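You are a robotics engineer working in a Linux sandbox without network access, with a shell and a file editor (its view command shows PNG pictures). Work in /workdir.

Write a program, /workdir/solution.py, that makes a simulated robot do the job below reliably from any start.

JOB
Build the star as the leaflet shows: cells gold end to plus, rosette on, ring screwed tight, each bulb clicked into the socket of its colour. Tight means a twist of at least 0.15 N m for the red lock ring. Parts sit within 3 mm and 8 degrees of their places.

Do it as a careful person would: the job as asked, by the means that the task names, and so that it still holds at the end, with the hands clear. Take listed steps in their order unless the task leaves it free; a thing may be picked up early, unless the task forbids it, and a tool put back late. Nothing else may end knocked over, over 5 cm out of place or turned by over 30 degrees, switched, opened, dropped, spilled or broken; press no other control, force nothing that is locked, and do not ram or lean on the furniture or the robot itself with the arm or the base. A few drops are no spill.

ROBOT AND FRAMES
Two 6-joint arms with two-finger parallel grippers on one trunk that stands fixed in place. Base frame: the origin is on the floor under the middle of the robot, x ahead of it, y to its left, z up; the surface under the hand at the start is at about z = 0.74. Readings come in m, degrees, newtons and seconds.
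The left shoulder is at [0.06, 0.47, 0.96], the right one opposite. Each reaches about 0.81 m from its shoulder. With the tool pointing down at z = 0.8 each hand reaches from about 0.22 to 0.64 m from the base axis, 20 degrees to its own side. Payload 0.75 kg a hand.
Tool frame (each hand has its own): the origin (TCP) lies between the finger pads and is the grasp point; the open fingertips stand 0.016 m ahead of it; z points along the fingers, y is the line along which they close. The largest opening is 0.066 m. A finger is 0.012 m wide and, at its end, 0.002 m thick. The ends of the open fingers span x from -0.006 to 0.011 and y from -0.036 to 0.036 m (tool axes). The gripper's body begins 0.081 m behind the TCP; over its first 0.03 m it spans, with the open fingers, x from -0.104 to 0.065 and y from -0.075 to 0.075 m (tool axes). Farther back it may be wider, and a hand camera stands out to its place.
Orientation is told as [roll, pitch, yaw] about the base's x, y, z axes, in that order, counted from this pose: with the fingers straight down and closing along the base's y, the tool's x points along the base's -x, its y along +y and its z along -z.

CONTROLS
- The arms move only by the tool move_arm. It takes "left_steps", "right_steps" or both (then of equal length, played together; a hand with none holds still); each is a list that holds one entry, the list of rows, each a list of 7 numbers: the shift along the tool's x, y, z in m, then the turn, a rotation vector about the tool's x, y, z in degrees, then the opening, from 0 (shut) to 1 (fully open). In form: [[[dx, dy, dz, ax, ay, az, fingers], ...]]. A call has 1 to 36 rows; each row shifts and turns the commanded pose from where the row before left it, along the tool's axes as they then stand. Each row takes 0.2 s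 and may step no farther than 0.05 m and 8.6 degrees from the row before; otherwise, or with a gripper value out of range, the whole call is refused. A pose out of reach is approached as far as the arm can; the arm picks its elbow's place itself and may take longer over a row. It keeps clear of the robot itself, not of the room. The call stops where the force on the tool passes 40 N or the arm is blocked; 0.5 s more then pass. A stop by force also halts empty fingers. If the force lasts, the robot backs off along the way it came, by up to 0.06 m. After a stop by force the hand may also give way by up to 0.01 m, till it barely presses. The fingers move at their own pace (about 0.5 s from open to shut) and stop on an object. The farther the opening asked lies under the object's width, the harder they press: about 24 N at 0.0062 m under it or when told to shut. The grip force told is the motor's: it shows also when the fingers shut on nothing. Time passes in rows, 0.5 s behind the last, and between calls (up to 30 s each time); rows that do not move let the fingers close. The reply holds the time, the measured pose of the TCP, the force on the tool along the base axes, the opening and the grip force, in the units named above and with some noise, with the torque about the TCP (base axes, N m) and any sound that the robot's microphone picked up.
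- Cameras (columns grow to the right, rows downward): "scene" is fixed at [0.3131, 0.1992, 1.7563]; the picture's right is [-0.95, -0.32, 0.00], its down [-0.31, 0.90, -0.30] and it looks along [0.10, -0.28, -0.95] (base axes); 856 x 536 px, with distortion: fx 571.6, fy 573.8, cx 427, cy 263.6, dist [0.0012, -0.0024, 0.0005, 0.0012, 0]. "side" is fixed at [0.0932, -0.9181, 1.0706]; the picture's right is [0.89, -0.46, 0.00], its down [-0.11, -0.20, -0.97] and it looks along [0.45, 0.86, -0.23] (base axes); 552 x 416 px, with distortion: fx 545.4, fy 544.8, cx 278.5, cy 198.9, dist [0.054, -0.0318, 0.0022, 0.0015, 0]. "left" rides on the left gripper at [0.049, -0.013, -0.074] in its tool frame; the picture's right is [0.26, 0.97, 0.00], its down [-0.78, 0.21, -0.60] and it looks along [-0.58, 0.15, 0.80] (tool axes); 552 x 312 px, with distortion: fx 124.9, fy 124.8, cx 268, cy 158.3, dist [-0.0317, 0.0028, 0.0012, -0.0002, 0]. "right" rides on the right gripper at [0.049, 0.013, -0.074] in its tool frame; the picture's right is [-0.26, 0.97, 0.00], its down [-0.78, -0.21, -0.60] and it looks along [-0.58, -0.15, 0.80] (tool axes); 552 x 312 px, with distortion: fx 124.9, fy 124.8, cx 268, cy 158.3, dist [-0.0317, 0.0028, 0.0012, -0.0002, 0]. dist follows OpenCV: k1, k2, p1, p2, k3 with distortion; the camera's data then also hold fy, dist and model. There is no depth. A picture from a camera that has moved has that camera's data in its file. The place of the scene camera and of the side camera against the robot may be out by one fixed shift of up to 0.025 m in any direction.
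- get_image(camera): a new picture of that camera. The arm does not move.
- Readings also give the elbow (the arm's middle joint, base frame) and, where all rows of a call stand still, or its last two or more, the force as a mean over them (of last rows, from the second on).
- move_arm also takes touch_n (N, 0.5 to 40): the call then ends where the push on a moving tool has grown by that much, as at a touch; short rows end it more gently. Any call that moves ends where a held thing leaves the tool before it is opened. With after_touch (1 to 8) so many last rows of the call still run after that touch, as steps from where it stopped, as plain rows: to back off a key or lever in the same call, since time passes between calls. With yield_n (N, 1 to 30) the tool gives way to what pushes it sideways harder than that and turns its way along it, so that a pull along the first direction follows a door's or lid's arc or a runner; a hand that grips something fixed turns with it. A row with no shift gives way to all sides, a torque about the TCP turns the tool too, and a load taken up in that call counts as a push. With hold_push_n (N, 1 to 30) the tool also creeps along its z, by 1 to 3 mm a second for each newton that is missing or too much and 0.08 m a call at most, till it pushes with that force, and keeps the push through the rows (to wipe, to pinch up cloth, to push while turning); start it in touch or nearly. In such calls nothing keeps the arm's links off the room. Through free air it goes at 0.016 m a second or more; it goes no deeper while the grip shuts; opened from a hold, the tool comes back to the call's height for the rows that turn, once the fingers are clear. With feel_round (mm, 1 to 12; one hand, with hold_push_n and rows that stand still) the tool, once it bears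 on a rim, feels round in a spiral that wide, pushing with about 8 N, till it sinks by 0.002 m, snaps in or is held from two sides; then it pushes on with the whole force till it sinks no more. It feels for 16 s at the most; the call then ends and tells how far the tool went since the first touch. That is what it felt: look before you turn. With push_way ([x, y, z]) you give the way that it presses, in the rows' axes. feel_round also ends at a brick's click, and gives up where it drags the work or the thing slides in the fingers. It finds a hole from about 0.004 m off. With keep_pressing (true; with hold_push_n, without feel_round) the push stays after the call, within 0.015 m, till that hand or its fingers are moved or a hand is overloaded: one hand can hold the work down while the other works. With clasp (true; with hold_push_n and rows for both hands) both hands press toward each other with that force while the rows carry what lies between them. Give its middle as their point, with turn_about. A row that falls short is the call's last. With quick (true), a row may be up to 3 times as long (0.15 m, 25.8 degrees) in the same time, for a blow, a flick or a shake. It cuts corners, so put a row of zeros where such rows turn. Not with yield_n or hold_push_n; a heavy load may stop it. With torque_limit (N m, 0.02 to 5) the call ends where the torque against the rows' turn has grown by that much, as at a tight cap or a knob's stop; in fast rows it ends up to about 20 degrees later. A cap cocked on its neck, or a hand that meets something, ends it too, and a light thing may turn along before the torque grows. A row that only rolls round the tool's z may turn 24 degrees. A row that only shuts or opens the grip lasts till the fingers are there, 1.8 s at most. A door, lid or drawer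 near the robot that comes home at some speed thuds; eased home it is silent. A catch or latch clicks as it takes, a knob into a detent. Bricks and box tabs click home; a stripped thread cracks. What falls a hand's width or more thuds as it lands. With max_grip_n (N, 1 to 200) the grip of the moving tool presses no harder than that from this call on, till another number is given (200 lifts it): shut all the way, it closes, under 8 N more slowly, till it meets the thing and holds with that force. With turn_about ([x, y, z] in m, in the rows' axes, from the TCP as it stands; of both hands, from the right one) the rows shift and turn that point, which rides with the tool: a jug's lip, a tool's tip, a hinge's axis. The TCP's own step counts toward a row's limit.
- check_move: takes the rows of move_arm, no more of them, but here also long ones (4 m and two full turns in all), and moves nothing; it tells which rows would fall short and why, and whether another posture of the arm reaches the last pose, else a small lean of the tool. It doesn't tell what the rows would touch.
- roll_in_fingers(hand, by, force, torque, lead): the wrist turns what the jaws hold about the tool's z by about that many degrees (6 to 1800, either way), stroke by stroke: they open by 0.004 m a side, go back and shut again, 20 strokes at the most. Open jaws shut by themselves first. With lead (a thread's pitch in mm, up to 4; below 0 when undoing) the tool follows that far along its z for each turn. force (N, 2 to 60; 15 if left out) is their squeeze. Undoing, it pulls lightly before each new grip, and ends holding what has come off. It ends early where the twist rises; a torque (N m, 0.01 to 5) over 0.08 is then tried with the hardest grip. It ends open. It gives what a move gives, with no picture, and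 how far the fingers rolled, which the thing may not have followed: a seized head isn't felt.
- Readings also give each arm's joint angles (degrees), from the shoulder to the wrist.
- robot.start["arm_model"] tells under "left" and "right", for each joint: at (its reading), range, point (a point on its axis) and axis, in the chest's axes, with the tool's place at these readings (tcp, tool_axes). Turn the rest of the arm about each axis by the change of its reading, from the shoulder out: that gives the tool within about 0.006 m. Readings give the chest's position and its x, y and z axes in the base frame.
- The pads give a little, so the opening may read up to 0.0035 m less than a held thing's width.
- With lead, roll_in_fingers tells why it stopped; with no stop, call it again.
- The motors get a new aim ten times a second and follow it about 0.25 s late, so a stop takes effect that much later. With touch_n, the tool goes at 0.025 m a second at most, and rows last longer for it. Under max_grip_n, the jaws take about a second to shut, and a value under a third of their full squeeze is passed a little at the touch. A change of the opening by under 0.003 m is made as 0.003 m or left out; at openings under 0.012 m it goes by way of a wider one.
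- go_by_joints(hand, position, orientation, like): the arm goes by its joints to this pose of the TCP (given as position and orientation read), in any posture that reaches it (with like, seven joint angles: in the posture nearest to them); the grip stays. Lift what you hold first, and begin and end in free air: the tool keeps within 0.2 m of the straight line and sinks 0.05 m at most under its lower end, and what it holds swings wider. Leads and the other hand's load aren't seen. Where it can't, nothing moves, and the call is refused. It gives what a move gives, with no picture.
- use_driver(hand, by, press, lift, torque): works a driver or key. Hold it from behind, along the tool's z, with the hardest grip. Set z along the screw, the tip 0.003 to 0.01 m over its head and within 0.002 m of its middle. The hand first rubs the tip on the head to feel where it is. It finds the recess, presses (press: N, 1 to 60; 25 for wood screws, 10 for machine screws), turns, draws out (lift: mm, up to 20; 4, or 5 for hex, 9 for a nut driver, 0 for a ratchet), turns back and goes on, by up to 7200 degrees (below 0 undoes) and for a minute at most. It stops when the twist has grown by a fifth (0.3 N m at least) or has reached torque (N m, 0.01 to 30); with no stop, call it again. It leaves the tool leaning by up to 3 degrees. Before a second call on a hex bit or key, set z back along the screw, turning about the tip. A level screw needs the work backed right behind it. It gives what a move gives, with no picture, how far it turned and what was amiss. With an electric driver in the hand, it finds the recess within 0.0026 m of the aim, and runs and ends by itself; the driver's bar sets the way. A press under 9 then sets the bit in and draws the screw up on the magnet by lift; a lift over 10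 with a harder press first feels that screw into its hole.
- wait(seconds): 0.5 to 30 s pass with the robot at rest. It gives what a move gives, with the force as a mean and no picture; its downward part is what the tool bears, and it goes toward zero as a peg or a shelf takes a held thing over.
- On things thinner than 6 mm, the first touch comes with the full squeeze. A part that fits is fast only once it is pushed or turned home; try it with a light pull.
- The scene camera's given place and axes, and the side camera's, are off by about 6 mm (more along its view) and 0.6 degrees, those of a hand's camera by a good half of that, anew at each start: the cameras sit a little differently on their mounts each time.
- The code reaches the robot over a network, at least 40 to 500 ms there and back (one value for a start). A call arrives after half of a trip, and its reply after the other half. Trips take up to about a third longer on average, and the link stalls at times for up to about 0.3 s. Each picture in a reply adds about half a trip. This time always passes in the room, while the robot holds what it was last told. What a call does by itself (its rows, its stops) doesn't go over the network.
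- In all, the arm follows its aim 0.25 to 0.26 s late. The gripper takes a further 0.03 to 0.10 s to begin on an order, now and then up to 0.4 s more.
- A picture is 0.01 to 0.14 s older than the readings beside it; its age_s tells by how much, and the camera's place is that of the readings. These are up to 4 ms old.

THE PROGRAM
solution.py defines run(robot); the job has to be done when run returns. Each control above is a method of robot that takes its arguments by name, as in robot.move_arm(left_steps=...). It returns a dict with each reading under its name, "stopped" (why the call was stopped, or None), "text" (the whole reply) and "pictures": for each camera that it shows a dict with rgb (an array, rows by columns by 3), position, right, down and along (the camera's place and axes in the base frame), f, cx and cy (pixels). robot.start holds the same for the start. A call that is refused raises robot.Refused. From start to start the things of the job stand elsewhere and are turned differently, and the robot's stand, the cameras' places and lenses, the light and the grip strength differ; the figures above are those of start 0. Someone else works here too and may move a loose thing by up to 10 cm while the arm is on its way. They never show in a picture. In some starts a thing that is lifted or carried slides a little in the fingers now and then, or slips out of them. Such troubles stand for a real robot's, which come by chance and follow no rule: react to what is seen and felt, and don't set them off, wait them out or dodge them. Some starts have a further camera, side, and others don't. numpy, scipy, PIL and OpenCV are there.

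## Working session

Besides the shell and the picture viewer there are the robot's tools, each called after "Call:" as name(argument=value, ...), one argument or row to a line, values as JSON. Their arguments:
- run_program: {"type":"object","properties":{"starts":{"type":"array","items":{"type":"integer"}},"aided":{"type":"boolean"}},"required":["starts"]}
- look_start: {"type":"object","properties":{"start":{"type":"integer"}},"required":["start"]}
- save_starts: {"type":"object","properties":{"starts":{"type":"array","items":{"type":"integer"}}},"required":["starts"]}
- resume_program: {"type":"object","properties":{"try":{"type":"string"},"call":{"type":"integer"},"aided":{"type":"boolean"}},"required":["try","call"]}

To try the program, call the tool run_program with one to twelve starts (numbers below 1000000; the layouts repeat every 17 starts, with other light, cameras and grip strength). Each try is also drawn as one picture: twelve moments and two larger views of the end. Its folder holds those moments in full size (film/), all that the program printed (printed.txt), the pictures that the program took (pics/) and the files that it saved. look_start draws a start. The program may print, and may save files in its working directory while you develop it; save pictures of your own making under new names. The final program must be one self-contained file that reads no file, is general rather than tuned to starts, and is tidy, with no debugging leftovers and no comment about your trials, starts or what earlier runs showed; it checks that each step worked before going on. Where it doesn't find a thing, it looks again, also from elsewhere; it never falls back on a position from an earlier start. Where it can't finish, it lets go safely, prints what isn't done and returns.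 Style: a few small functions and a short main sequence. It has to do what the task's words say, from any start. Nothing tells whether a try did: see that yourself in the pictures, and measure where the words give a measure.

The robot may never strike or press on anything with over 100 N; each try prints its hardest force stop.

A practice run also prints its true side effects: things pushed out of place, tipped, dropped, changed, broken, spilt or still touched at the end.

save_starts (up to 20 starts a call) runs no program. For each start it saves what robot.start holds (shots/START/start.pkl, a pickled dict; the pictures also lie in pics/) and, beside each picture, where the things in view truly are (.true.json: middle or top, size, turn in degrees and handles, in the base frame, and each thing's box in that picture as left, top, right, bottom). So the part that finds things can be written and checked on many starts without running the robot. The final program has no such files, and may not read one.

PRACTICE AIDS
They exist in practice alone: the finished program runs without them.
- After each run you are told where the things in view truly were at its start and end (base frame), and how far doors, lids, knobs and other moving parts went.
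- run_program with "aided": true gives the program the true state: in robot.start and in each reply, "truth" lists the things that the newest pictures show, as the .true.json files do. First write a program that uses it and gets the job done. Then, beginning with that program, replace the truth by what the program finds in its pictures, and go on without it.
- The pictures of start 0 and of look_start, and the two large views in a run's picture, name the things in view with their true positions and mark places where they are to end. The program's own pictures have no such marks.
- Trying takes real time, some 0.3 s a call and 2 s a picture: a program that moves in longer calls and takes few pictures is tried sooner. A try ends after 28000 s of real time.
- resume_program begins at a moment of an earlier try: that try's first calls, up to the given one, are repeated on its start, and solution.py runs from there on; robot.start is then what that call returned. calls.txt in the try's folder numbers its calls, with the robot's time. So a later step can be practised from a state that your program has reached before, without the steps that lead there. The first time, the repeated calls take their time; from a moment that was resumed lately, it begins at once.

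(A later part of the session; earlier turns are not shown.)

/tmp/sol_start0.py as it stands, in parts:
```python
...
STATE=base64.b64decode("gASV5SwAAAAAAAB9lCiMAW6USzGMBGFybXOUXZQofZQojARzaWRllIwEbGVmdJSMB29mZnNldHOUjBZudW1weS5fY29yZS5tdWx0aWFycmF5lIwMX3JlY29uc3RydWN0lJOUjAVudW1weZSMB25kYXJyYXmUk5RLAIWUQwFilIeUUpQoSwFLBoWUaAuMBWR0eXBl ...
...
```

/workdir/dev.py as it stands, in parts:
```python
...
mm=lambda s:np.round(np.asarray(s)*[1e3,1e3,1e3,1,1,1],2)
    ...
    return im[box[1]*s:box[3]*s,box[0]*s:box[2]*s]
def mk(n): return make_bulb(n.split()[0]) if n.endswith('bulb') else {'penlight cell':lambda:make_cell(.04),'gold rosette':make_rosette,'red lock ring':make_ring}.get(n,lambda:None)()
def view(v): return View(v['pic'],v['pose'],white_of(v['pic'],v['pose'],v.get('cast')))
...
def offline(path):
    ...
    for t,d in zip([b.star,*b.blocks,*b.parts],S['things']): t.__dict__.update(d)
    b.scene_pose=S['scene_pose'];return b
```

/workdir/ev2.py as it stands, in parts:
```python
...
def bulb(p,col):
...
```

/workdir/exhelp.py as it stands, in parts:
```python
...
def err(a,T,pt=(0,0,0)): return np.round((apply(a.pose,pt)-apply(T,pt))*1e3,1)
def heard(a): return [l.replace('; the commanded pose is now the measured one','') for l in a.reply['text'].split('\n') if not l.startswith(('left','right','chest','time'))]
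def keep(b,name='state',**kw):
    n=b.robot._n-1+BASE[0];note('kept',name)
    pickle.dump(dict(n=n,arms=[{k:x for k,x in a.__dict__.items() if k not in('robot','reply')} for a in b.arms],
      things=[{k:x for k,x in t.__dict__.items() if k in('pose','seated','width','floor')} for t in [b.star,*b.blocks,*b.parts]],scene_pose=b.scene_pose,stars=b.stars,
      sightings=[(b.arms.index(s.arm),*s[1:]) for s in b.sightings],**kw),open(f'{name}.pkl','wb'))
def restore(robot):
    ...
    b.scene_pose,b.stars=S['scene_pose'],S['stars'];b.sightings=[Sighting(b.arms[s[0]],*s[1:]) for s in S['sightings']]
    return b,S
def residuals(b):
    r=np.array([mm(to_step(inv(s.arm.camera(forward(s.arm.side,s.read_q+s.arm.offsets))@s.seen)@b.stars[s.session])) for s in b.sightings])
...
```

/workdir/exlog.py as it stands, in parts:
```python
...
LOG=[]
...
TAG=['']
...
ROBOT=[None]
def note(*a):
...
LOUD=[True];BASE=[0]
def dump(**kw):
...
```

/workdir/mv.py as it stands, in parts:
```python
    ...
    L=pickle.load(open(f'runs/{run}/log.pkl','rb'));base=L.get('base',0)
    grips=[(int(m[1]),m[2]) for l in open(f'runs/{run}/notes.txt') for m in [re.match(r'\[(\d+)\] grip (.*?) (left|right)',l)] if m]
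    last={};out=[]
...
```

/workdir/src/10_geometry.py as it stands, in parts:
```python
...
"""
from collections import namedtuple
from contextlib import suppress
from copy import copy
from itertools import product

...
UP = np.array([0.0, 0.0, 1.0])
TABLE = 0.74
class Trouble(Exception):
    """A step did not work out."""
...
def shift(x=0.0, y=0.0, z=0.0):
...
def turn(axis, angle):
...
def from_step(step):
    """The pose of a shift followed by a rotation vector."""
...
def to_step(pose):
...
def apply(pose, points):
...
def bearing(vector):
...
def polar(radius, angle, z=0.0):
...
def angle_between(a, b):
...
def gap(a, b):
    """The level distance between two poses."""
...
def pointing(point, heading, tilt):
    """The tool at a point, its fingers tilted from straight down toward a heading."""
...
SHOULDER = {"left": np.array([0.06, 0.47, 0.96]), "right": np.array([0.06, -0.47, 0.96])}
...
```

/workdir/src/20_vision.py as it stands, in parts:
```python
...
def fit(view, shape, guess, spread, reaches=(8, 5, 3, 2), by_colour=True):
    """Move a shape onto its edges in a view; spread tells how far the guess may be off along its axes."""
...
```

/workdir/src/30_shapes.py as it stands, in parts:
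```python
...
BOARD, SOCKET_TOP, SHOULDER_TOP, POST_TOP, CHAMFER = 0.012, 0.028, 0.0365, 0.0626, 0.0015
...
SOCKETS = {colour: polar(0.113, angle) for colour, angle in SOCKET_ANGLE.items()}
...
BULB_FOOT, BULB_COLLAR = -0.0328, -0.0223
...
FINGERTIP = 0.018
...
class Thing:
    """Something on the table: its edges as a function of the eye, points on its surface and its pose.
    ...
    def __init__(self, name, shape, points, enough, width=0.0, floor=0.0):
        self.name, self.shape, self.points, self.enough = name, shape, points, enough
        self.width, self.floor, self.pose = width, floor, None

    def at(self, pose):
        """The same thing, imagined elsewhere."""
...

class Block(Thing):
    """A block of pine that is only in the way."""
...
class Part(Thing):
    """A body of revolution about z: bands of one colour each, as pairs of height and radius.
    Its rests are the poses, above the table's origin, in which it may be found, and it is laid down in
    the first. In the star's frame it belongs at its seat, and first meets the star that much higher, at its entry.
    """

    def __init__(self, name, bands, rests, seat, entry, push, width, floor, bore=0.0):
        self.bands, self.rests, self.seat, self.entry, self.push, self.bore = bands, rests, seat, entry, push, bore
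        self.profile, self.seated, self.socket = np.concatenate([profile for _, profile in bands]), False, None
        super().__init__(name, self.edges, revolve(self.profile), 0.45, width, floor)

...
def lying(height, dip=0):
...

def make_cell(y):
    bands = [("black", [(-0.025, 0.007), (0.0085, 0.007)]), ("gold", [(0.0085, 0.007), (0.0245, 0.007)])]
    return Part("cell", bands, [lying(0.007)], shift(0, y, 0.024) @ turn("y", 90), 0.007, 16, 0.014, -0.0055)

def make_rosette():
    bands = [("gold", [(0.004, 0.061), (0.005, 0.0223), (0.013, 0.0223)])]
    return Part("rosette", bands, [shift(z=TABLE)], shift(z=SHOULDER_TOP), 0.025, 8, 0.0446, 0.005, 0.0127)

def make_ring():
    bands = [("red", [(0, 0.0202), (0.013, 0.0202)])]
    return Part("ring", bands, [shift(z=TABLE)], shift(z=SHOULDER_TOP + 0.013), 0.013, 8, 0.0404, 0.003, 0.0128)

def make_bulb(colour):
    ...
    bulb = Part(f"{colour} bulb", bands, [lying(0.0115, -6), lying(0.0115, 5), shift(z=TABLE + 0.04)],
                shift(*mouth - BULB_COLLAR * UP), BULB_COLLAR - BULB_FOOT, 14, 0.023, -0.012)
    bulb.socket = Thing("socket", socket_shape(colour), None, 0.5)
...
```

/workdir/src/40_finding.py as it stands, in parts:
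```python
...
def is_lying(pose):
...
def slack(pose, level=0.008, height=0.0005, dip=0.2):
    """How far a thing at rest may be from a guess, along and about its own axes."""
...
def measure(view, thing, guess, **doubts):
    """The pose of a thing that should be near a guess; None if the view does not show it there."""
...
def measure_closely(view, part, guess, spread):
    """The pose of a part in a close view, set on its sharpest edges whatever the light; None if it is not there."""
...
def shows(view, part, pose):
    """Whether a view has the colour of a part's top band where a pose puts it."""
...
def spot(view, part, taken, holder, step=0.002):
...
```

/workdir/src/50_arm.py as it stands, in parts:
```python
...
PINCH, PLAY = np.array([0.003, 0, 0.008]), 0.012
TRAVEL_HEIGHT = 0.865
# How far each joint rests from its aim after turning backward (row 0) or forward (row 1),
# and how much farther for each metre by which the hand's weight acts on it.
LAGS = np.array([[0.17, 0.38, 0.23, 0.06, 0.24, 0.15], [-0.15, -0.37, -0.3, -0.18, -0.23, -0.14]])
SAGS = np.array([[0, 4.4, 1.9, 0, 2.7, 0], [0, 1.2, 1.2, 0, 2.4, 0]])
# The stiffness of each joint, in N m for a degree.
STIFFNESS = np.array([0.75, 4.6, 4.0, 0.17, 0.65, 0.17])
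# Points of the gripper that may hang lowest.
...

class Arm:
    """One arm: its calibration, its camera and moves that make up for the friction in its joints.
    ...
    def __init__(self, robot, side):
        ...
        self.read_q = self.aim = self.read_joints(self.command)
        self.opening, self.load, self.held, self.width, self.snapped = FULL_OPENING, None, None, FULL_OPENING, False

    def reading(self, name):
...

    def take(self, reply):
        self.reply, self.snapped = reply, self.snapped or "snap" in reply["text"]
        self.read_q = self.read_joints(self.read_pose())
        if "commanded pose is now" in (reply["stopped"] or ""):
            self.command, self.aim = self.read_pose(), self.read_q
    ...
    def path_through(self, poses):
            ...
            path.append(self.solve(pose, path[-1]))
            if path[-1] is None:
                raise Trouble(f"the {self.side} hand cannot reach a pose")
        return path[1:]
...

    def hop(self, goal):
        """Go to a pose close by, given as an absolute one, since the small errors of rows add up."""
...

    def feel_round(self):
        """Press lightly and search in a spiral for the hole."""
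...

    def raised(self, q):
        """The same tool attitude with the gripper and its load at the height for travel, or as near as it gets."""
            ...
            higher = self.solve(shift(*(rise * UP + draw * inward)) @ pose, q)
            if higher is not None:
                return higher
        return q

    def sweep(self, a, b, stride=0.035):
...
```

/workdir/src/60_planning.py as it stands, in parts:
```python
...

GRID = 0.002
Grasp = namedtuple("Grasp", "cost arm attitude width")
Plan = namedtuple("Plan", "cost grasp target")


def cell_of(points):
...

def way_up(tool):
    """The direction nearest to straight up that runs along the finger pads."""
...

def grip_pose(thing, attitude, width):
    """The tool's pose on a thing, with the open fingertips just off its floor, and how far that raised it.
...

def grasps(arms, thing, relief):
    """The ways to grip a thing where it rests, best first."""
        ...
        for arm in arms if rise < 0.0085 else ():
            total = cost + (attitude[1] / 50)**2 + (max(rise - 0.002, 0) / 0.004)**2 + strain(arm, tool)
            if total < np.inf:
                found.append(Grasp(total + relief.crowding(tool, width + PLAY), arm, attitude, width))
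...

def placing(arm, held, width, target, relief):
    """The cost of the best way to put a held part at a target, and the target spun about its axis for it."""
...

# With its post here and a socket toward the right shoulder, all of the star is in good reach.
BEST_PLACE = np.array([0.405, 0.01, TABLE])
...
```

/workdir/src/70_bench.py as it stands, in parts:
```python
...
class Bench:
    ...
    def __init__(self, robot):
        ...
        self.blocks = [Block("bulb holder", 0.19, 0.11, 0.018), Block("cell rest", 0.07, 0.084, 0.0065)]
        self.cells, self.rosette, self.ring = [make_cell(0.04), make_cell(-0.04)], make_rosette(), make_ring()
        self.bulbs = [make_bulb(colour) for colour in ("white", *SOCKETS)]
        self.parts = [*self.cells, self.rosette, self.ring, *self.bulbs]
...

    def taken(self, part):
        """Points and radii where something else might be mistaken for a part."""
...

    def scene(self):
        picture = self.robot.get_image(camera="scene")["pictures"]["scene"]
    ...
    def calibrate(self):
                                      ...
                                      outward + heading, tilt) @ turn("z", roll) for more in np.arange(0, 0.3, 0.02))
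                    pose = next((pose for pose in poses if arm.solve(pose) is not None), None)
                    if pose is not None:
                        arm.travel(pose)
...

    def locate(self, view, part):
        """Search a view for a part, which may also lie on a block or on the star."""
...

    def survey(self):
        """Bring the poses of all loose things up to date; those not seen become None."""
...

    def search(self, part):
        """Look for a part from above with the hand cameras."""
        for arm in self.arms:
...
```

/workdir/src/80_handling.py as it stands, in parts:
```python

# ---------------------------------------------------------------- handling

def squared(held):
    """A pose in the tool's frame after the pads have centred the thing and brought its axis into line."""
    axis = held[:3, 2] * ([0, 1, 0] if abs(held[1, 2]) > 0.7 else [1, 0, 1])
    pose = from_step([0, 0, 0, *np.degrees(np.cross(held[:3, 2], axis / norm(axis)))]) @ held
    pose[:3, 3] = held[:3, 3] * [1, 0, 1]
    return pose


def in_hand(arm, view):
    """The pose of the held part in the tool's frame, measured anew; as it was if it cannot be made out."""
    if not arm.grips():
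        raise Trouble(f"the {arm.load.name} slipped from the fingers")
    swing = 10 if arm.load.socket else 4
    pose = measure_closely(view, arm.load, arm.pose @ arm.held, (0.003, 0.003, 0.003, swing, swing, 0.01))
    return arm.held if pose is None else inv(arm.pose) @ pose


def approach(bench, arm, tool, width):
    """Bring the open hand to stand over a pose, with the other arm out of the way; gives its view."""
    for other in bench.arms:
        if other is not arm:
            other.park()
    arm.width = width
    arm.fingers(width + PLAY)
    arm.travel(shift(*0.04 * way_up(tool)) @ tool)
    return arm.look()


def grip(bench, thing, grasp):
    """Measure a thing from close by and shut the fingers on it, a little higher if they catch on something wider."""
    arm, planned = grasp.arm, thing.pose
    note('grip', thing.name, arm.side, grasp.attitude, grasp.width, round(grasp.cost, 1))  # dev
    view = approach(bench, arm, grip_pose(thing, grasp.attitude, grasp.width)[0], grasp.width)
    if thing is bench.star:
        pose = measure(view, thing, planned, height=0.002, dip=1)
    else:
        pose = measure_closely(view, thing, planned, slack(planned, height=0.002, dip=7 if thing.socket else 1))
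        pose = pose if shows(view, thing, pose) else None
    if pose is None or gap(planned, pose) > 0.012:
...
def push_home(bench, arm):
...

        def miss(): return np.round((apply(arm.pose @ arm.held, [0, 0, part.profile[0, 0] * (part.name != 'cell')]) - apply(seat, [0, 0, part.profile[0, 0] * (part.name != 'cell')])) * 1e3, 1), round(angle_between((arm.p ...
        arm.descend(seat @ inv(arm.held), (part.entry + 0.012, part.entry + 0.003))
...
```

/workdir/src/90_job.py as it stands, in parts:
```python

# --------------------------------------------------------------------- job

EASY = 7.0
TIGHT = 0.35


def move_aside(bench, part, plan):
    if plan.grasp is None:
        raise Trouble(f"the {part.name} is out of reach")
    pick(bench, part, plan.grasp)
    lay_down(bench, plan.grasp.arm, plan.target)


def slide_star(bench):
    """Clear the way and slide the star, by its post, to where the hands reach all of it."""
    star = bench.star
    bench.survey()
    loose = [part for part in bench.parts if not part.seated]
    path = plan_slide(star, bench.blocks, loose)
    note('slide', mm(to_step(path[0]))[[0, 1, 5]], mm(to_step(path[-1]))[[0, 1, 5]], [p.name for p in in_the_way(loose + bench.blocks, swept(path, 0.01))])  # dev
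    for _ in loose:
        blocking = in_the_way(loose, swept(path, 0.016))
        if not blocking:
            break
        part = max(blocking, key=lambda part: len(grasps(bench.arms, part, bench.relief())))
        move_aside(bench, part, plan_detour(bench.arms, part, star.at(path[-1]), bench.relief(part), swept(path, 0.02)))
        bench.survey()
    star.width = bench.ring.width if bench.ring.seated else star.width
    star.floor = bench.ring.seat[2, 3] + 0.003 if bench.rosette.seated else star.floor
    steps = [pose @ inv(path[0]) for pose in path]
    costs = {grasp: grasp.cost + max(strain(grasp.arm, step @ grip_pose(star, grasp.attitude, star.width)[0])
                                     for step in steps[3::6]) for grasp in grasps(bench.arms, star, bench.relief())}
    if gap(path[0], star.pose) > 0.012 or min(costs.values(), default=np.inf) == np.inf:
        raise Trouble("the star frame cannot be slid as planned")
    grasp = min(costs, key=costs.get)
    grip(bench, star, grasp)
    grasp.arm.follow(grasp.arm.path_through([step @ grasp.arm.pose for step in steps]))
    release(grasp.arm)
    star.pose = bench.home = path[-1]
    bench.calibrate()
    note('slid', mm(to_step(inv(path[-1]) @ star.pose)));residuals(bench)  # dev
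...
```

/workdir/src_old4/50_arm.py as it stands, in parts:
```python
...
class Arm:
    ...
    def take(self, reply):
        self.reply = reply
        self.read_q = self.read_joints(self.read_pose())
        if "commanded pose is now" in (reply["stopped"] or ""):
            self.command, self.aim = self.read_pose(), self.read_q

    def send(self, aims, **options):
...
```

View /workdir/v/a.png

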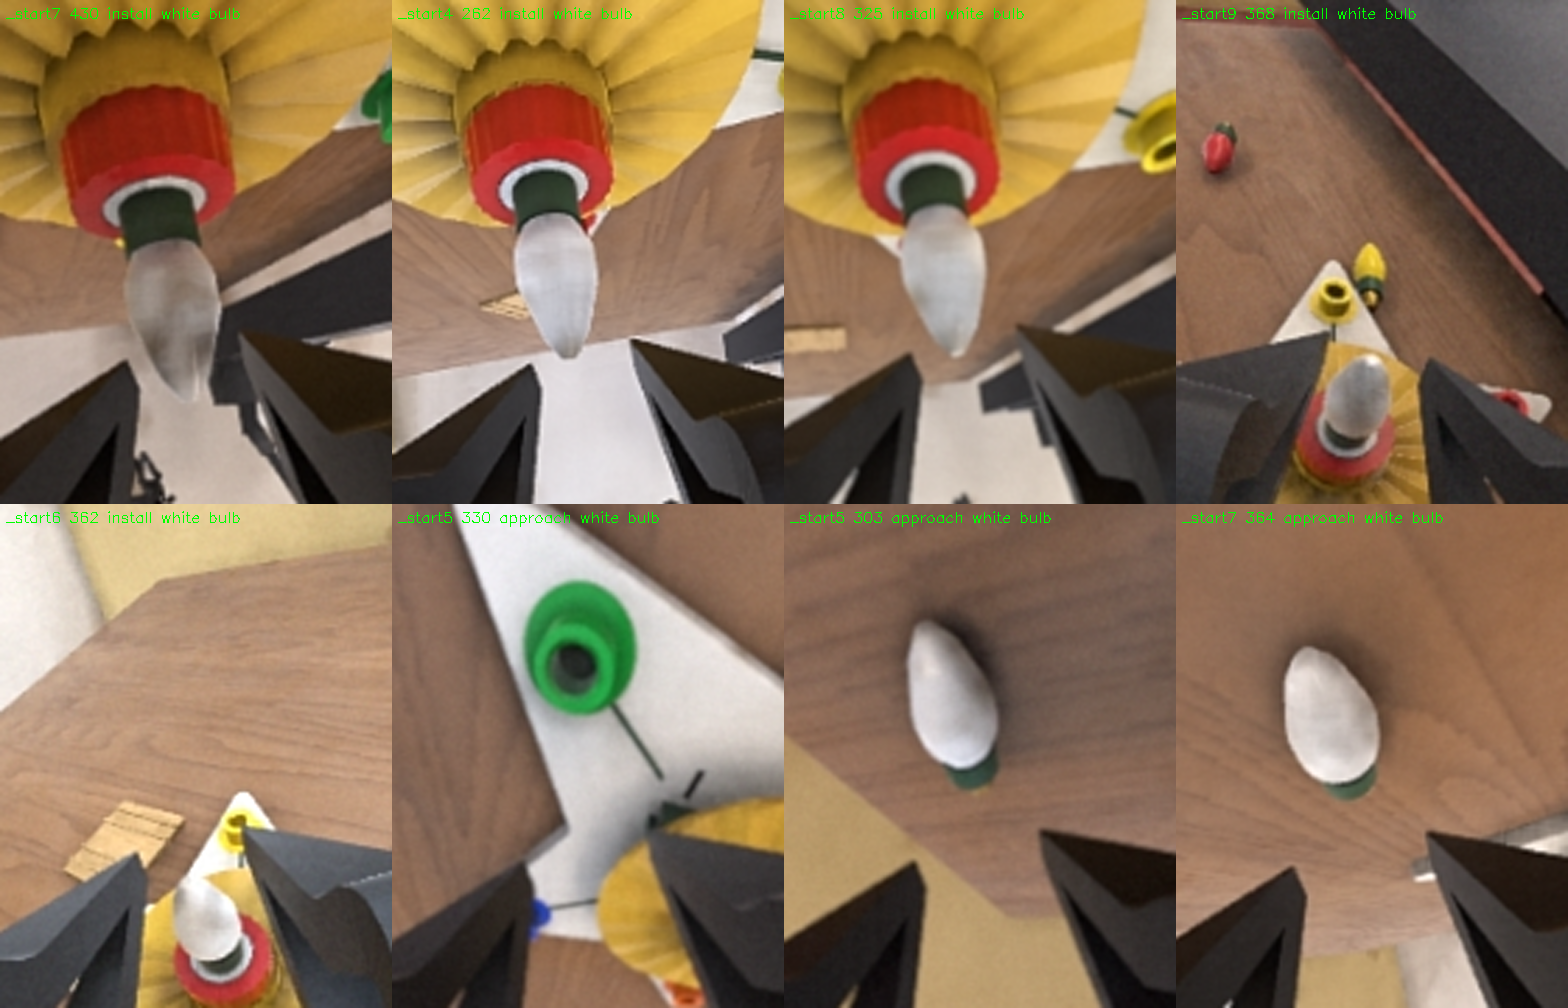

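View /workdir/v/b.png

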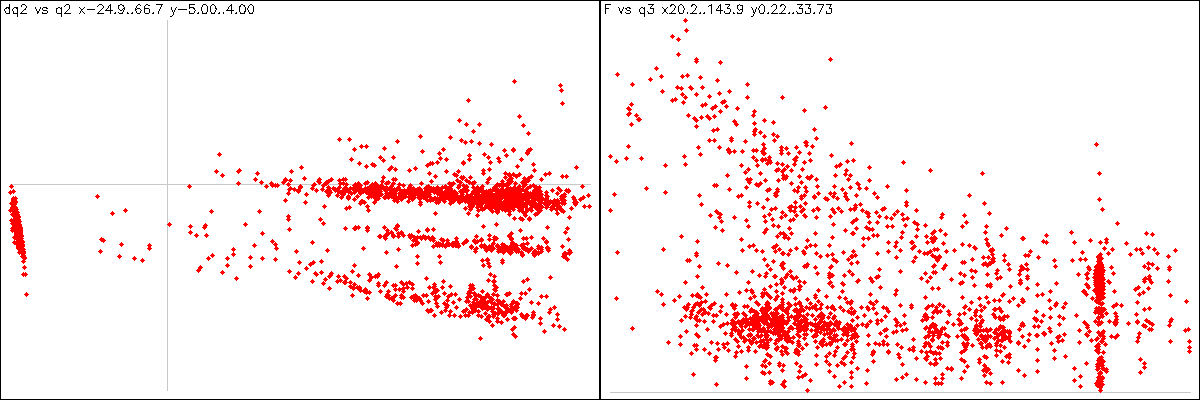

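```bash
cd /workdir
python3 - <<'E'
import re
def sub(f,a,b,n=1):
    s=open(f).read();assert s.count(a)>=1,(f,a);assert n==0 or s.count(a)==n,(f,a,s.count(a));open(f,'w').write(s.replace(a,b))
f='src/30_shapes.py'
sub(f,'''    the first. In the star's frame it belongs at its seat, and first meets the star that much higher, at its entry.
''','''    the first. In the star's frame it belongs at its seat; if it misses that, it stops higher by its entry.
''')
sub(f,'''        self.profile, self.seated, self.socket = np.concatenate([profile for _, profile in bands]), False, None
''','''        self.profile, self.socket = np.concatenate([profile for _, profile in bands]), None
        self.clicked = self.seated = False
''')
sub(f,'@ turn("y", 90), 0.007, 16, 0.014','@ turn("y", 90), 0.012, 17, 0.014')
sub(f,'shift(z=SHOULDER_TOP), 0.025, 8,','shift(z=SHOULDER_TOP), 0.026, 6,')
sub(f,'shift(z=SHOULDER_TOP + 0.013), 0.013, 8,','shift(z=SHOULDER_TOP + 0.013), 0.0145, 6,')
sub(f,'BULB_COLLAR - BULB_FOOT, 14, 0.023','0.012, 15, 0.023')
sub(f,'''class Block(Thing):''','''GLIMPSE = Thing("partly hidden star frame", star_shape, None, 0.15)


class Block(Thing):''')
f='src/50_arm.py'
sub(f,'[0.75, 4.6, 4.0, 0.17, 0.65, 0.17]','[3.0, 4.5, 5.5, 1.15, 2.5, 0.17]')
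sub(f,'''        self.opening, self.load, self.held, self.width, self.snapped = FULL_OPENING, None, None, FULL_OPENING, False
''','''        self.opening, self.width, self.load, self.held = FULL_OPENING, FULL_OPENING, None, None
''')
sub(f,'''        self.reply, self.snapped = reply, self.snapped or "snap" in reply["text"]
        self.read_q = self.read_joints(self.read_pose())
''','''        self.reply = reply
        self.read_q = self.read_joints(self.read_pose())
        if self.load and "snap" in reply["text"]:
            self.load.clicked = True
''')
s=open(f).read()
a=s.index('    def feel_round');b=s.index('    def raised')
open(f,'w').write(s[:a]+s[b:])
sub(f,'''            if higher is not None:
                return higher
        return q
''','''            if higher is not None and higher[2] >= min(q[2], BENT_ELBOW):
                return higher
        return q
''')
sub(f,'''TRAVEL_HEIGHT = 0.865
''','''TRAVEL_HEIGHT = 0.865
# With the elbow straighter than this, the friction in the joints reads as a large force.
BENT_ELBOW = 45
''')
sub(f,'''            if path[-1] is None:
                raise''','''            if path[-1] is None or np.abs(path[-1] - path[-2]).max() > 45:
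                raise''')
sub(f,'''    def take(self, reply):''','''    def is_easy(self, pose):
        q = self.solve(pose)
        return q is not None and q[2] > BENT_ELBOW

    def take(self, reply):''')
f='src/70_bench.py'
sub(f,'''                    pose = next((pose for pose in poses if arm.solve(pose) is not None), None)
''','''                    pose = next(filter(arm.is_easy, poses), None)
''')
f='src/60_planning.py'
sub(f,'''            total = cost + (attitude[1] / 50)**2 + (max(rise - 0.002, 0) / 0.004)**2 + strain(arm, tool)
''','''            end_on = is_lying(thing.pose) and abs(angle_between(arm.camera(tool)[:3, 3] - thing.pose[:3, 3],
                                                                thing.pose[:3, 2]) - 90) > 62
            total = cost + (attitude[1] / 50)**2 + (max(rise - 0.002, 0) / 0.004)**2 + 5 * end_on + strain(arm, tool)
''')
E
cat simplan.py
```

```text
import sys,time
from dev import *
import dev
G=dev.__dict__
def fake(i):
    class R: start=st(0)
    b=Bench(R);T=tr(i);b.star.pose=star_true(T)
    for k in b.blocks:
        t=[t for t in T if t['name']==k.name]
        if t: k.pose=shift(*t[0]['centre'][:2],TABLE)@turn('z',t[0]['yaw'])
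    cells=[t for t in T if t['name']=='penlight cell']
    for p in b.parts:
        t=cells.pop() if p.name=='cell' else ([t for t in T if p.name in t['name']] or [None])[0]
        if t is None: t=dict(centre=[.6,.45,.746],yaw=0,tilt=95)
        c=t['centre']
        if p.bore: p.pose=shift(*c[:2],TABLE)
        elif p.name=='cell': p.pose=shift(*c)@turn('z',t['yaw'])@turn('y',90)
        elif t['tilt']==0: p.pose=shift(*c)
        else: p.pose=shift(*c[:2])@turn('z',t['yaw']+77)@p.rests[1]
    return b
OUT=[]
def note(*a): pass
G['note']=note;G['residuals']=lambda b:None
Bench.survey=Bench.calibrate=lambda self:None
def pick(b,p,g): g.arm.load=p;g.arm.g=g
def lay_down(b,a,rest): OUT.append(f'{a.load.name[:3]}>{a.side[0]}({rest[0,3]:.2f},{rest[1,3]:.2f})');a.load.pose=rest
def push_home(b,a):
    p=a.load;g=a.g;held=inv(grip_pose(p,g.attitude,g.width)[0])@p.pose
    c=placing(a,held,g.width,b.star.pose@p.seat,b.relief(p))[0];OUT.append(f'[{p.name[:3]} {a.side[0]}{g.attitude[1]} {g.cost:.0f}+{c:.0f}]'.replace(' ','_'))
def check_seat(b,p,v): p.seated=True;b.set_star(b.star.pose)
def grip(b,t,g): OUT.append(f'STAR {g.arm.side[0]}{g.attitude[:2]}');g.arm.read_q=g.arm.solve(grip_pose(t,g.attitude,g.width)[0])
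Arm.look=lambda s:None;Arm.follow=lambda s,p:None
G.update(pick=pick,lay_down=lay_down,push_home=push_home,check_seat=check_seat,grip=grip,release=lambda a:None)
if __name__=='__main__':
  ims=[]
  for i in map(int,sys.argv[1:]):
    b=fake(i);OUT.clear();t0=time.time();s0=b.star.pose
    try:
        slide_star(b);h=b.home;b.set_star(h);OUT.append(f'->({h[0,3]:.3f},{h[1,3]:.3f},{(bearing(h[:,0])+18-bearing(SHOULDER["right"]-h[:3,3])+36)%72-36:.0f}) blocks:{len(in_the_way(b.blocks,swept([h],.003)))} {time.time()-t0:.0f}s')
        white,*col=b.bulbs;col.sort(key=lambda u:-norm((b.star.pose@u.seat)[:3,3]-SHOULDER['right']))
        for p in [*b.cells,b.rosette,b.ring,white,*col]: install(b,p)
    except Trouble as t: OUT.append('TROUBLE '+str(t))
    print(i,f'{time.time()-t0:.0f}s',' '.join(OUT),flush=True)
```

```bash
cd /workdir && python3 - <<'E'
def sub(f,a,b,n=1):
    s=open(f).read();assert s.count(a)>=1,(f,a);assert n==0 or s.count(a)==n,(f,a,s.count(a));open(f,'w').write(s.replace(a,b))
f='src/10_geometry.py'
sub(f,'from collections import namedtuple','from collections import Counter, namedtuple')
sub(f,'from itertools import product','from functools import partial\nfrom itertools import product')
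f='src/30_shapes.py'
sub(f,'self.width, self.floor, self.pose = width, floor, None','self.width, self.floor, self.pose, self.tried = width, floor, None, []')
sub(f,'def make_cell(y):','def make_cell(which, y):')
sub(f,'''    return Part("cell", bands, [lying(0.007)], shift(0, y, 0.024) @ turn("y", 90), 0.012, 17, 0.014, -0.0055)''',
'''    seat = shift(0, y, 0.024) @ turn("y", 90)
    return Part(f"{which} cell", bands, [lying(0.007)], seat, 0.012, 17, 0.014, -0.0055)''')
f='src/60_planning.py'
sub(f,'''Plan = namedtuple("Plan", "cost grasp target")
''','''Plan = namedtuple("Plan", "cost grasp target")
Stroke = namedtuple("Stroke", "cost arm tool way")
''')
s=open(f).read();a=s.index('def grasps(');b=s.index('def placing')
open(f,'w').write(s[:a]+'''def attitudes(thing):
    """The attitudes in which the fingers can hold a thing, each with the width between them and a cost."""
    if not is_lying(thing.pose):
        return [((heading, tilt, 0), thing.width, 0) for heading in range(0, 360, 20) for tilt in TILTS]
    across = [((end + skew, tilt, lean), thing.width, (skew / 12)**2 + (lean / 15)**2) for end, skew, tilt, lean
              in product((0, 180), (0, -18, 18), (-45, -40, -35, -30, -15, 0, 15, 30, 45), range(-30, 31, 10))]
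    return across + [((side, tilt, 0), 0.05, 3) for side in (-90, 90) for tilt in TILTS if not thing.socket]


def grasps(arms, thing, relief):
    """The ways to grip a thing where it rests, best first; those tried before or seen end-on count as worse."""
    found = []
    for attitude, width, cost in attitudes(thing):
        tool, rise = grip_pose(thing, attitude, width)
        cost += (attitude[1] / 50)**2 + (max(rise - 0.002, 0) / 0.004)**2
        for arm in arms if rise < 0.0085 else ():
            total = cost + strain(arm, tool)
            if total < np.inf:
                eye = apply(inv(thing.pose), arm.camera(tool)[:3, 3])
                total += 5 * (is_lying(thing.pose) and abs(angle_between(eye, UP) - 90) > 62)
                total += sum(2 for old in thing.tried if old.arm is arm and norm(np.subtract(old.attitude, attitude)) < 15)
                found.append(Grasp(total + relief.crowding(tool, width + PLAY), arm, attitude, width))
    return sorted((grasp for grasp in found if grasp.cost < np.inf), key=lambda grasp: grasp.cost)


'''+s[b:])
sub(f,'''GRID = 0.002
''','''GRID = 0.002
TILTS = (0, 15, 25, 35, 45, 50)
''')
sub(f,'''# With its post here''','''def plan_nudge(arms, part, relief, length=0.04):
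    """The best stroke of the fingertips for pushing a part to where it can be gripped."""
    best, around = Stroke(np.inf, None, None, None), relief.including(part)
    points, centre = apply(part.pose, part.points), part.pose[:3, 3]
    for angle in range(0, 360, 20):
        way, moved = polar(1, angle), part.at(shift(*polar(length, angle)) @ part.pose)
        if min(relief.room(points + far * way, 0) for far in (length / 2, length)) < -0.005:
            continue
        onward = min((grasp.cost for grasp in grasps(arms, moved, relief.including(moved))), default=20)
        back = np.r_[(centre + ((points - centre) @ way).min() * way)[:2], points[:, 2].min() + 0.003]
        for arm, behind, skew, tilt in product(arms, (0.012, 0.022, 0.032), range(-180, 180, 30), (0, 20, 35, 50)):
            tool = pointing(back - behind * way, angle + skew, tilt) @ shift(z=-FINGERTIP)
            stroke = (behind + length) * way
            cost = onward + 100 * behind + (tilt / 50)**2 + abs(np.sin(np.radians(skew)))
            cost += strain(arm, tool) + strain(arm, shift(*stroke) @ tool) if cost < best.cost else 0
            if cost < best.cost:
                cost += around.crowding(tool, PLAY) + relief.crowding(shift(*stroke) @ tool, PLAY)
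                best = min(best, Stroke(cost, arm, tool, stroke), key=lambda entry: entry.cost)
    return best


# With its post here''')
f='src/70_bench.py'
sub(f,'''        self.cells, self.rosette, self.ring = [make_cell(0.04), make_cell(-0.04)], make_rosette(), make_ring()
''','''        self.cells = [make_cell("first", 0.04), make_cell("second", -0.04)]
        self.rosette, self.ring = make_rosette(), make_ring()
''')
s=open(f).read();a=s.index('    def taken(');b=s.index('    def scene(')
s=s[:a]+s[b:]
a=s.index('    def locate(');b=s.index('    def survey(')
s=s[:a]+'''    def locate(self, view, part, hub=0.062):
        """Search a view for a part, which may also lie on something else, but not this near to the star's post."""
        taken = [(apply(self.star.pose, centre), 0.018) for centre in SOCKETS.values()] + [(self.star.pose[:3, 3], hub)]
        taken += [(other.pose[:3, 3], 0.012) for other in self.parts if other is not part and other.pose is not None]
        part.pose = spot(view, part, taken, self.blocks[0])
        if part.pose is not None and (is_lying(part.pose) or part.bore):
            rise = np.median(self.relief(part).heights[cell_of(apply(part.pose, part.points))]) - TABLE
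            ray = (view.pose - part.pose)[:3, 3]
            raised = shift(*ray * rise / ray[2]) @ part.pose
            part.pose = fit(view, part.shape, raised, slack(raised)).pose

'''+s[b:]
a=s.index('\n    def search(')
open(f,'w').write(s[:a])
open('src/80_handling.py','w').write('''

# ---------------------------------------------------------------- handling

# Where a part is tried, about the measured place of its seat, until it goes in.
TRIALS = [np.zeros(3), *polar(0.002, np.array([0, 180, 60, 240, 120, 300]))]


def squared(held):
    """A pose in the tool's frame after the pads have centred the thing and brought its axis into line."""
    axis = held[:3, 2] * ([0, 1, 0] if abs(held[1, 2]) > 0.7 else [1, 0, 1])
    pose = from_step([0, 0, 0, *np.degrees(np.cross(held[:3, 2], axis / norm(axis)))]) @ held
    pose[:3, 3] = held[:3, 3] * [1, 0, 1]
    return pose


def in_hand(arm, view):
    """The pose of the held part in the tool's frame, measured anew; as it was if it cannot be made out."""
    if not arm.grips():
        raise Trouble(f"the {arm.load.name} slipped from the fingers")
    swing = 10 if arm.load.socket else 4
    pose = measure_closely(view, arm.load, arm.pose @ arm.held, (0.003, 0.003, 0.003, swing, swing, 0.01))
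    return arm.held if pose is None else inv(arm.pose) @ pose


def approach(bench, arm, tool, width):
    """Bring the open hand to stand over a pose, with the other arm out of the way; gives its view."""
    for other in bench.arms:
        if other is not arm:
            other.park()
    arm.width = width
    arm.fingers(width + PLAY)
    arm.travel(shift(*0.04 * way_up(tool)) @ tool)
    return arm.look()


def confirm(view, thing):
    """Measure a thing in a close view, where it has to be about as it was last seen."""
    if isinstance(thing, Part):
        pose = measure_closely(view, thing, thing.pose, slack(thing.pose, height=0.002, dip=7 if thing.socket else 1))
        pose = pose if shows(view, thing, pose) else None
    else:
        pose = measure(view, thing, thing.pose, height=0.002, dip=1)
    if pose is None or gap(thing.pose, pose) > 0.012:
        raise Trouble(f"the {thing.name} is not where it was")
    thing.pose = pose


def grip(bench, thing, grasp):
    """Measure a thing from close by and shut the fingers on it, a little higher if they catch on something wider."""
    arm = grasp.arm
    note('grip', thing.name, arm.side, grasp.attitude, grasp.width, round(grasp.cost, 1))  # dev
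    thing.tried.append(grasp)
    confirm(approach(bench, arm, grip_pose(thing, grasp.attitude, grasp.width)[0], grasp.width), thing)
    tool = grip_pose(thing, grasp.attitude, grasp.width)[0]
    for rise in (0, 0.002):
        arm.descend(shift(z=rise) @ tool, (0.022, 0.009, 0), way_up(tool))
        note('  down', err(arm, tool, PINCH), arm.q.round(), arm.reading('force'))  # dev
        arm.held = squared(inv(arm.pose) @ thing.pose)
        opening = arm.fingers(0)
        if arm.grips():
            return
        arm.fingers(grasp.width + PLAY)
        note('  shut to', opening)  # dev
        if opening < grasp.width:
            break
    raise Trouble(f"the fingers found no hold on the {thing.name}")


def pick(bench, part, grasp):
    arm = grasp.arm
    grip(bench, part, grasp)
    arm.load, part.clicked = part, False
    arm.lift()
    arm.held = in_hand(arm, arm.look())


def release(arm):
    """Ease off, open the fingers a little and draw the hand up and away."""
    arm.load = None
    arm.hop(arm.pose)
    arm.fingers(arm.width + 0.007)
    arm.lift()


def carry(bench, arm, target, height):
    """Bring the held part to stand over a target; gives the target, spun to suit the hand."""
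    cost, target = placing(arm, arm.held, arm.width, target, bench.relief(arm.load))
    note('  carry', round(cost, 1), mm(to_step(target))[:3])  # dev
    if cost == np.inf:
        raise Trouble(f"the hand has no room to put the {arm.load.name}")
    hover = shift(z=height) @ target @ inv(arm.held)
    near = gap(arm.pose, hover) < 0.03 and np.abs(arm.path_to(hover) - arm.q).max() < 30
    (arm.line if near else arm.travel)(hover)
    return target


def lay_down(bench, arm, rest):
    rest = carry(bench, arm, rest, 0.03)
    arm.held = in_hand(arm, arm.look())
    arm.descend(rest @ inv(arm.held), (0.01, 0))
    arm.load.pose = rest
    release(arm)


def nudge(bench, part):
    """Push a part that cannot be gripped a little way with the fingertips."""
    cost, arm, tool, way = plan_nudge(bench.arms, part, bench.relief(part))
    note('nudge', part.name, round(cost, 1), way)  # dev
    if arm is None:
        raise Trouble(f"the {part.name} is out of reach")
    planned = part.pose
    confirm(approach(bench, arm, tool, 0), part)
    tool = shift(*(part.pose - planned)[:2, 3]) @ tool
    arm.descend(tool, (0.022, 0.009, 0), way_up(tool))
    if (arm.pose - tool)[2, 3] > 0.004:
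        raise Trouble(f"the fingers found no room behind the {part.name}")
    arm.line(shift(*way) @ tool)
    arm.line(shift(*way * 0.85) @ tool)
    arm.lift()


def line_up(bench, arm):
    """Hover over the held part's seat until the part and the star are as expected; gives the tool's pose at the seat."""
    part, star = arm.load, bench.star
    for _ in range(3):
        planned, held = star.pose, arm.held
        seat = inv(planned) @ carry(bench, arm, planned @ part.seat, part.entry + 0.025)
        view = arm.look()
        arm.held = in_hand(arm, view)
        found = (measure(view, mark, planned, level=0.006, height=0.003, dip=0.5) for mark in (part.socket, GLIMPSE) if mark)
        pose = next((pose for pose in found if pose is not None), None)
        note('  hover', pose is not None and mm(to_step(inv(planned @ seat) @ pose @ seat)))  # dev
        pose = measure(bench.scene(), star, planned) if pose is None else pose
        if pose is None:
            break
        bench.set_star(pose)
        if gap(planned @ seat, pose @ seat) < 0.012 and angle_between(held[:3, 2], arm.held[:3, 2]) < 6:
            return pose @ seat @ inv(arm.held)
    raise Trouble("the star frame is not where it was")


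def feel_in(arm, goal):
    """Lower the held part lightly into its seat, trying round about while it is blocked; tells whether it went in."""
    entry = arm.load.entry
    for offset in TRIALS:
        trial = shift(*offset) @ goal
        arm.descend(trial, (entry + 0.012, entry + 0.003))
        over = err(arm, goal, PINCH)  # dev
        arm.descend(trial, [entry - 0.006])
        note('  over', over, 'in', err(arm, goal, PINCH))  # dev
        if (arm.pose - goal)[2, 3] < entry - 0.0035:
            arm.hop(trial)
            return True
    return False


def push_home(bench, arm):
    """Put the held part into its seat and push, harder each time, until it clicks, if it is a part that does."""
    part = arm.load
    for harder in (0, 5, 10):
        goal = line_up(bench, arm)
        if feel_in(arm, goal):
            before, q0 = err(arm, goal, PINCH), arm.q  # dev
            with suppress(Trouble):
                arm.bear(part.push + harder)
            note('  pressed', before, err(arm, goal, PINCH), (arm.q - q0).round(1), part.clicked, arm.reading('force'), heard(arm))  # dev
            if part.clicked or part.bore or not arm.grips():
                return release(arm)
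        arm.hop(arm.pose)
        arm.lift()
    raise Trouble(f"the {part.name} did not go into its seat")


def let_go(bench):
    """After a mishap, put back what is still held and take the hands away."""
    for arm in bench.arms:
        mishaps = suppress(Trouble, bench.robot.Refused)
        with mishaps:
            arm.hop(arm.pose)
            if arm.load and arm.grips() and not arm.load.clicked:
                lay_down(bench, arm, arm.load.pose)
        with mishaps:
            if arm.pose[2, 3] < TRAVEL_HEIGHT or arm.opening == 0:
                release(arm)
        with mishaps:
            arm.park()
''')
open('src/90_job.py','w').write('''

# --------------------------------------------------------------------- job

# A plan that costs more than this is weighed against a detour.
EASY = 7.0
# The twist, as it reads, at which the ring is well over the 0.15 N m asked.
TIGHT = 0.35


def get_ready(bench):
    for arm in bench.arms:
        arm.park()
        if not arm.find_mount():
            raise Trouble(f"the {arm.side} camera does not show the fingers")
    bench.calibrate()


def move_aside(bench, part, plan):
    if plan.grasp is None:
        return nudge(bench, part)
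    pick(bench, part, plan.grasp)
    lay_down(bench, plan.grasp.arm, plan.target)


def slide_star(bench):
    """Slide the star, by its post, to where the hands reach all of it; a part in its way is moved first instead."""
    star, loose = bench.star, [part for part in bench.parts if not part.seated]
    path = plan_slide(star, bench.blocks, loose)
    blocking = in_the_way(loose, swept(path, 0.016))
    note('slide', mm(to_step(path[0]))[[0, 1, 5]], mm(to_step(path[-1]))[[0, 1, 5]], [p.name for p in blocking + in_the_way(bench.blocks, swept(path, 0.008))])  # dev
    if blocking:
        part = max(blocking, key=lambda part: len(grasps(bench.arms, part, bench.relief())))
        plan = plan_detour(bench.arms, part, star.at(path[-1]), bench.relief(part), swept(path, 0.02))
        return move_aside(bench, part, plan)
    star.width = bench.ring.width if bench.ring.seated else star.width
    star.floor = bench.ring.seat[2, 3] + 0.003 if bench.rosette.seated else star.floor
    steps = [pose @ inv(path[0]) for pose in path]
    costs = {grasp: grasp.cost + max(strain(grasp.arm, step @ grip_pose(star, grasp.attitude, star.width)[0])
                                     for step in steps[3::6]) for grasp in grasps(bench.arms, star, bench.relief())}
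    if min(costs.values(), default=np.inf) == np.inf:
        raise Trouble("the star frame is out of reach")
    grasp = min(costs, key=costs.get)
    grip(bench, star, grasp)
    grasp.arm.follow(grasp.arm.path_through([step @ grasp.arm.pose for step in steps]))
    release(grasp.arm)
    star.pose = path[-1]
    bench.calibrate()
    bench.home = path[-1]
    bench.bulbs[1:] = sorted(bench.bulbs[1:], key=lambda bulb: -norm((star.pose @ bulb.seat)[:3, 3] - SHOULDER["right"]))
    note('slid', mm(to_step(inv(path[-1]) @ star.pose)));residuals(bench)  # dev


def check_seat(bench, part, view):
    """Look whether a part is on its seat, where the ring may still ride high on its thread, and whether it is fast."""
    seat = bench.star.pose @ part.seat
    high = shift(z=0.006 * (part is bench.ring)) @ seat
    pose = measure_closely(view, part, high, slack(high, 0.004, 0.003, 4))
    there = pose is not None and norm((pose - high)[:3, 3]) < 0.01 or part.clicked and shows(view, part, seat)
    note('  seat', pose is not None and mm(to_step(inv(high) @ pose)), shows(view, part, seat), there)  # dev
    part.seated = there and (part.clicked or part.bore > 0)
    part.pose = seat if part.seated else pose if there else None


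def search(bench, part):
    """Look for a part with the hand cameras, on its seat and over the table, and then near the post."""
    seat = (bench.star.pose @ part.seat)[:3, 3]
    arm = bench.nearest(seat)
    check_seat(bench, part, approach(bench, arm, pointing(seat + 0.02 * UP, bearing(seat - SHOULDER[arm.side]), 25), 0.05))
    for arm, (reach, heading) in product(bench.arms, ((0.45, -55), (0.45, -25), (0.4, 5), (0.3, -80))):
        if part.pose is None:
            heading *= np.sign(SHOULDER[arm.side][1])
            bench.locate(approach(bench, arm, pointing(SHOULDER[arm.side] + polar(reach, heading), heading, 0), 0.05), part)
    if part.pose is None:
        bench.locate(bench.overview(), part, hub=0.02)
    if part.pose is None:
        raise Trouble(f"the {part.name} is not to be seen")


def install(part, bench):
    """Fit a part; if no grip will do for that, bring it to a better place on the table instead."""
    if part.pose is None:
        search(bench, part)
    if part.seated:
        return
    relief = bench.relief(part)
    plan = plan_fitting(bench.arms, part, bench.star, relief)
    note('plan', part.name, round(plan.cost, 1))  # dev
    if plan.cost > EASY:
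        detour = plan_detour(bench.arms, part, bench.star, relief)
        note('detour', round(detour.cost, 1))  # dev
        if detour.cost <= plan.cost:
            return move_aside(bench, part, detour)
    pick(bench, part, plan.grasp)
    push_home(bench, plan.grasp.arm)
    check_seat(bench, part, plan.grasp.arm.look())
    if not part.seated:
        raise Trouble(f"the {part.name} is not fast on its seat")


def grip_ring(bench, arm, heading):
    """Measure the ring on the post and grip it with the fingertips clear of the rosette; gives its height."""
    star, ring = bench.star, bench.ring
    view = approach(bench, arm, pointing(star.pose[:3, 3] + (POST_TOP + FINGERTIP) * UP, heading, 0), ring.width)
    confirm(view, star)
    bench.set_star(star.pose)
    pose = measure_closely(view, ring, shift(z=0.004) @ ring.pose, slack(ring.pose, level=0.001, height=0.006))
    if not shows(view, ring, pose):
        ring.seated, ring.pose = False, None
        raise Trouble("the ring is not to be seen on the post")
    height = (pose - ring.pose)[2, 3]
    arm.descend(pointing(ring.pose[:3, 3] + (max(height, 0) + 0.006 + FINGERTIP) * UP, heading, 0), (0.022, 0.009, 0))
    arm.fingers(0)
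    note('  ring', round(height * 1e3, 1), mm(to_step(inv(ring.pose) @ arm.pose))[:3], arm.reading('finger_force'))  # dev
    if not arm.grips():
        raise Trouble("the fingers found no hold on the ring")
    return height


def twist_tight(arm):
    """Bear on the ring, so that the star stays, and twist in small steps; tells whether it got tight."""
    arm.bear(15)
    twists = []
    while len(twists) < 8 and not (len(twists) > 1 and min(twists[-2:]) > TIGHT):
        arm.roll([1.5, 1, 0, 0])
        twists.append(arm.twist())
    note('  twists', np.round(twists, 2), mm(to_step(arm.pose))[:3], arm.reading('force'), heard(arm))  # dev
    return min(twists[-2:]) > TIGHT


def tighten(bench):
    """Screw the ring down in strokes of the wrist until it is tight."""
    post = bench.star.pose[:3, 3]
    arm = bench.nearest(post)
    for _ in range(9):
        height = grip_ring(bench, arm, bearing(post - SHOULDER[arm.side]) + 135)
        arm.bear(3)
        free = arm.roll([10] * 27, torque_limit=0.1)
        note('  stroke', mm(to_step(inv(bench.ring.pose) @ arm.pose))[:3], arm.q[5].round(), round(arm.twist(), 2), heard(arm))  # dev
        bench.tight = not free and twist_tight(arm) and height < 0.005
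        release(arm)
        if bench.tight:
            return
        arm.roll([(-135 - arm.read_q[5]) / 14] * 14)
    raise Trouble("the ring does not get tight")


def steps_left(bench):
    """What is still to do, in the leaflet's order, as pairs of a description and a function."""
    def fitting(*parts):
        return [(f"fit the {part.name}", partial(install, part)) for part in parts if not part.seated]

    steps = fitting(*bench.cells, bench.rosette, bench.ring)
    steps += [("tighten the ring", tighten)] * (not bench.tight) + fitting(*bench.bulbs)
    if steps and (bench.home is None or gap(bench.star.pose, bench.home) > 0.04):
        steps.insert(0, ("slide the star into reach", slide_star))
    return [("calibrate the arms", get_ready)] * (not bench.stars) + steps


def do_next(bench, tries):
    """Look at the table and do the next step, with a word about any mishap."""
    name = steps_left(bench)[0][0]
    try:
        if bench.stars:
            bench.survey()
        name, step = steps_left(bench)[0]
        note('=====', name)  # dev
        step(bench)
    except (Trouble, bench.robot.Refused) as trouble:
        print(f"While trying to {name}: {trouble}.")
        note('TROUBLE', trouble)  # dev
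        let_go(bench)
    tries[name] += 1


def run(robot):
    bench, tries = Bench(robot), Counter()
    while steps_left(bench) and max(tries.values(), default=0) < 12:
        do_next(bench, tries)
    let_go(bench)
    left = ", ".join(name for name, _ in steps_left(bench))
    print(f"Not done: {left}." if left else "The star is built.")
''')
f='src/70_bench.py'
sub(f,'''    def scene(self):''','''    def nearest(self, point):
        return min(self.arms, key=lambda arm: norm(point - SHOULDER[arm.side]))

    def scene(self):''')
f='src/50_arm.py'
sub(f,'''    def hop(self, goal):''','''    def lift(self):
        self.line(shift(*0.035 * way_up(self.pose)) @ self.pose)

    def hop(self, goal):''')
s=open('src/60_planning.py').read();a=s.index('def way_up');b=s.index('def grip_pose');wu=s[a:b]
open('src/60_planning.py','w').write(s[:a]+s[b:])
sub(f,'class Arm:',wu+'class Arm:')
sub('src/80_handling.py','''    near = gap(arm.pose, hover) < 0.03 and np.abs(arm.path_to(hover) - arm.q).max() < 30
''','''    near = gap(arm.pose, hover) < 0.03 and row_count(arm.pose, hover, 0.1, 30) == 1
''')
E
cat > exrun.py <<'E'
_run=run;_do_next=do_next;_Bench=Bench;K=[0]
def do_next(b,tries):
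    K[0]+=1
    TAG[0]=steps_left(b)[0][0]
    keep(b,f'k{K[0]}',k=K[0]);note('k',K[0],'t',max(a.reply['time'] for a in b.arms))
    if 'HOOK' in globals(): HOOK(b,K[0])
    return _do_next(b,tries)
def run(robot):
    global Bench
    ROBOT[0]=robot;LOUD[0]=False
    gi=robot.get_image
    def get_image(**k):
        r=gi(**k);TR.append((robot._n,k['camera'],r.get('truth'),r.get('time')))
        if 'heard' in r['text']: note('HEARD IN PICTURE',r['text'][-200:])
        return r
    robot.get_image=get_image
    if STATE:
        b,S=restore(robot);K[0]=S['k']-1;Bench=lambda r:b
    try: _run(robot)
    finally:
        for v in LOG: v['pic']=dict(v['pic'],rgb=cv2.imencode('.png',v['pic']['rgb'])[1])
        dump(truth=TR,base=BASE[0])
TR=[]
E
python3 - <<'E'
s=open('/workdir/exhelp.py').read()
s=s.replace("if k not in('robot','reply')}","if k not in('robot','reply','load')}").replace("in('pose','seated','width','floor')","in('pose','seated','width','floor','clicked')").replace("stars=b.stars,","stars=b.stars,home=b.home,tight=b.tight,order=[u.name for u in b.bulbs],")
s=s.replace("    return b,S\n","""    b.home=S['home'];b.tight=S.get('tight',S['k']>7)
    if 'order' in S: b.bulbs.sort(key=lambda u:S['order'].index(u.name))
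    return b,S
""")
open('/workdir/exhelp.py','w').write(s)
s=open('/workdir/dev.py').read().replace("make_cell(.04)","make_cell('first',.04)").replace("b.scene_pose=S['scene_pose'];","b.scene_pose=S['scene_pose'];b.home=S['home'];b.stars=S['stars'];")+"\ndef note(*a): pass\n"
open('/workdir/dev.py','w').write(s)
s=open('/workdir/mv.py').read().replace("grips=[(int(m[1]),m[2])","grips=[(int(m[1]),'cell' if 'cell' in m[2] else m[2])").replace(r"\] grip (.*?) (left|right)",r"\] (?:grip|nudge) (.*?) (left|right|\d)")
open('/workdir/mv.py','w').write(s)
E
sed -i "s/part.name != 'cell'/1/" src/*.py; grep -n "name ==" src/*.py; grep -n "socket" src/60_planning.py; python3 -m pyflakes <(cat src/[0-9]*.py) 2>&1 | grep -v -E "'(note|mm|err|heard|residuals)'" | head
```

```text
src/60_planning.py:148:    later = Relief([star if thing.name == star.name else thing for thing in relief.things])
79:    return across + [((side, tilt, 0), 0.05, 3) for side in (-90, 90) for tilt in TILTS if not thing.socket]
183:# With its post here and a socket toward the right shoulder, all of the star is in good reach.
python3.13: No module named pyflakes
```

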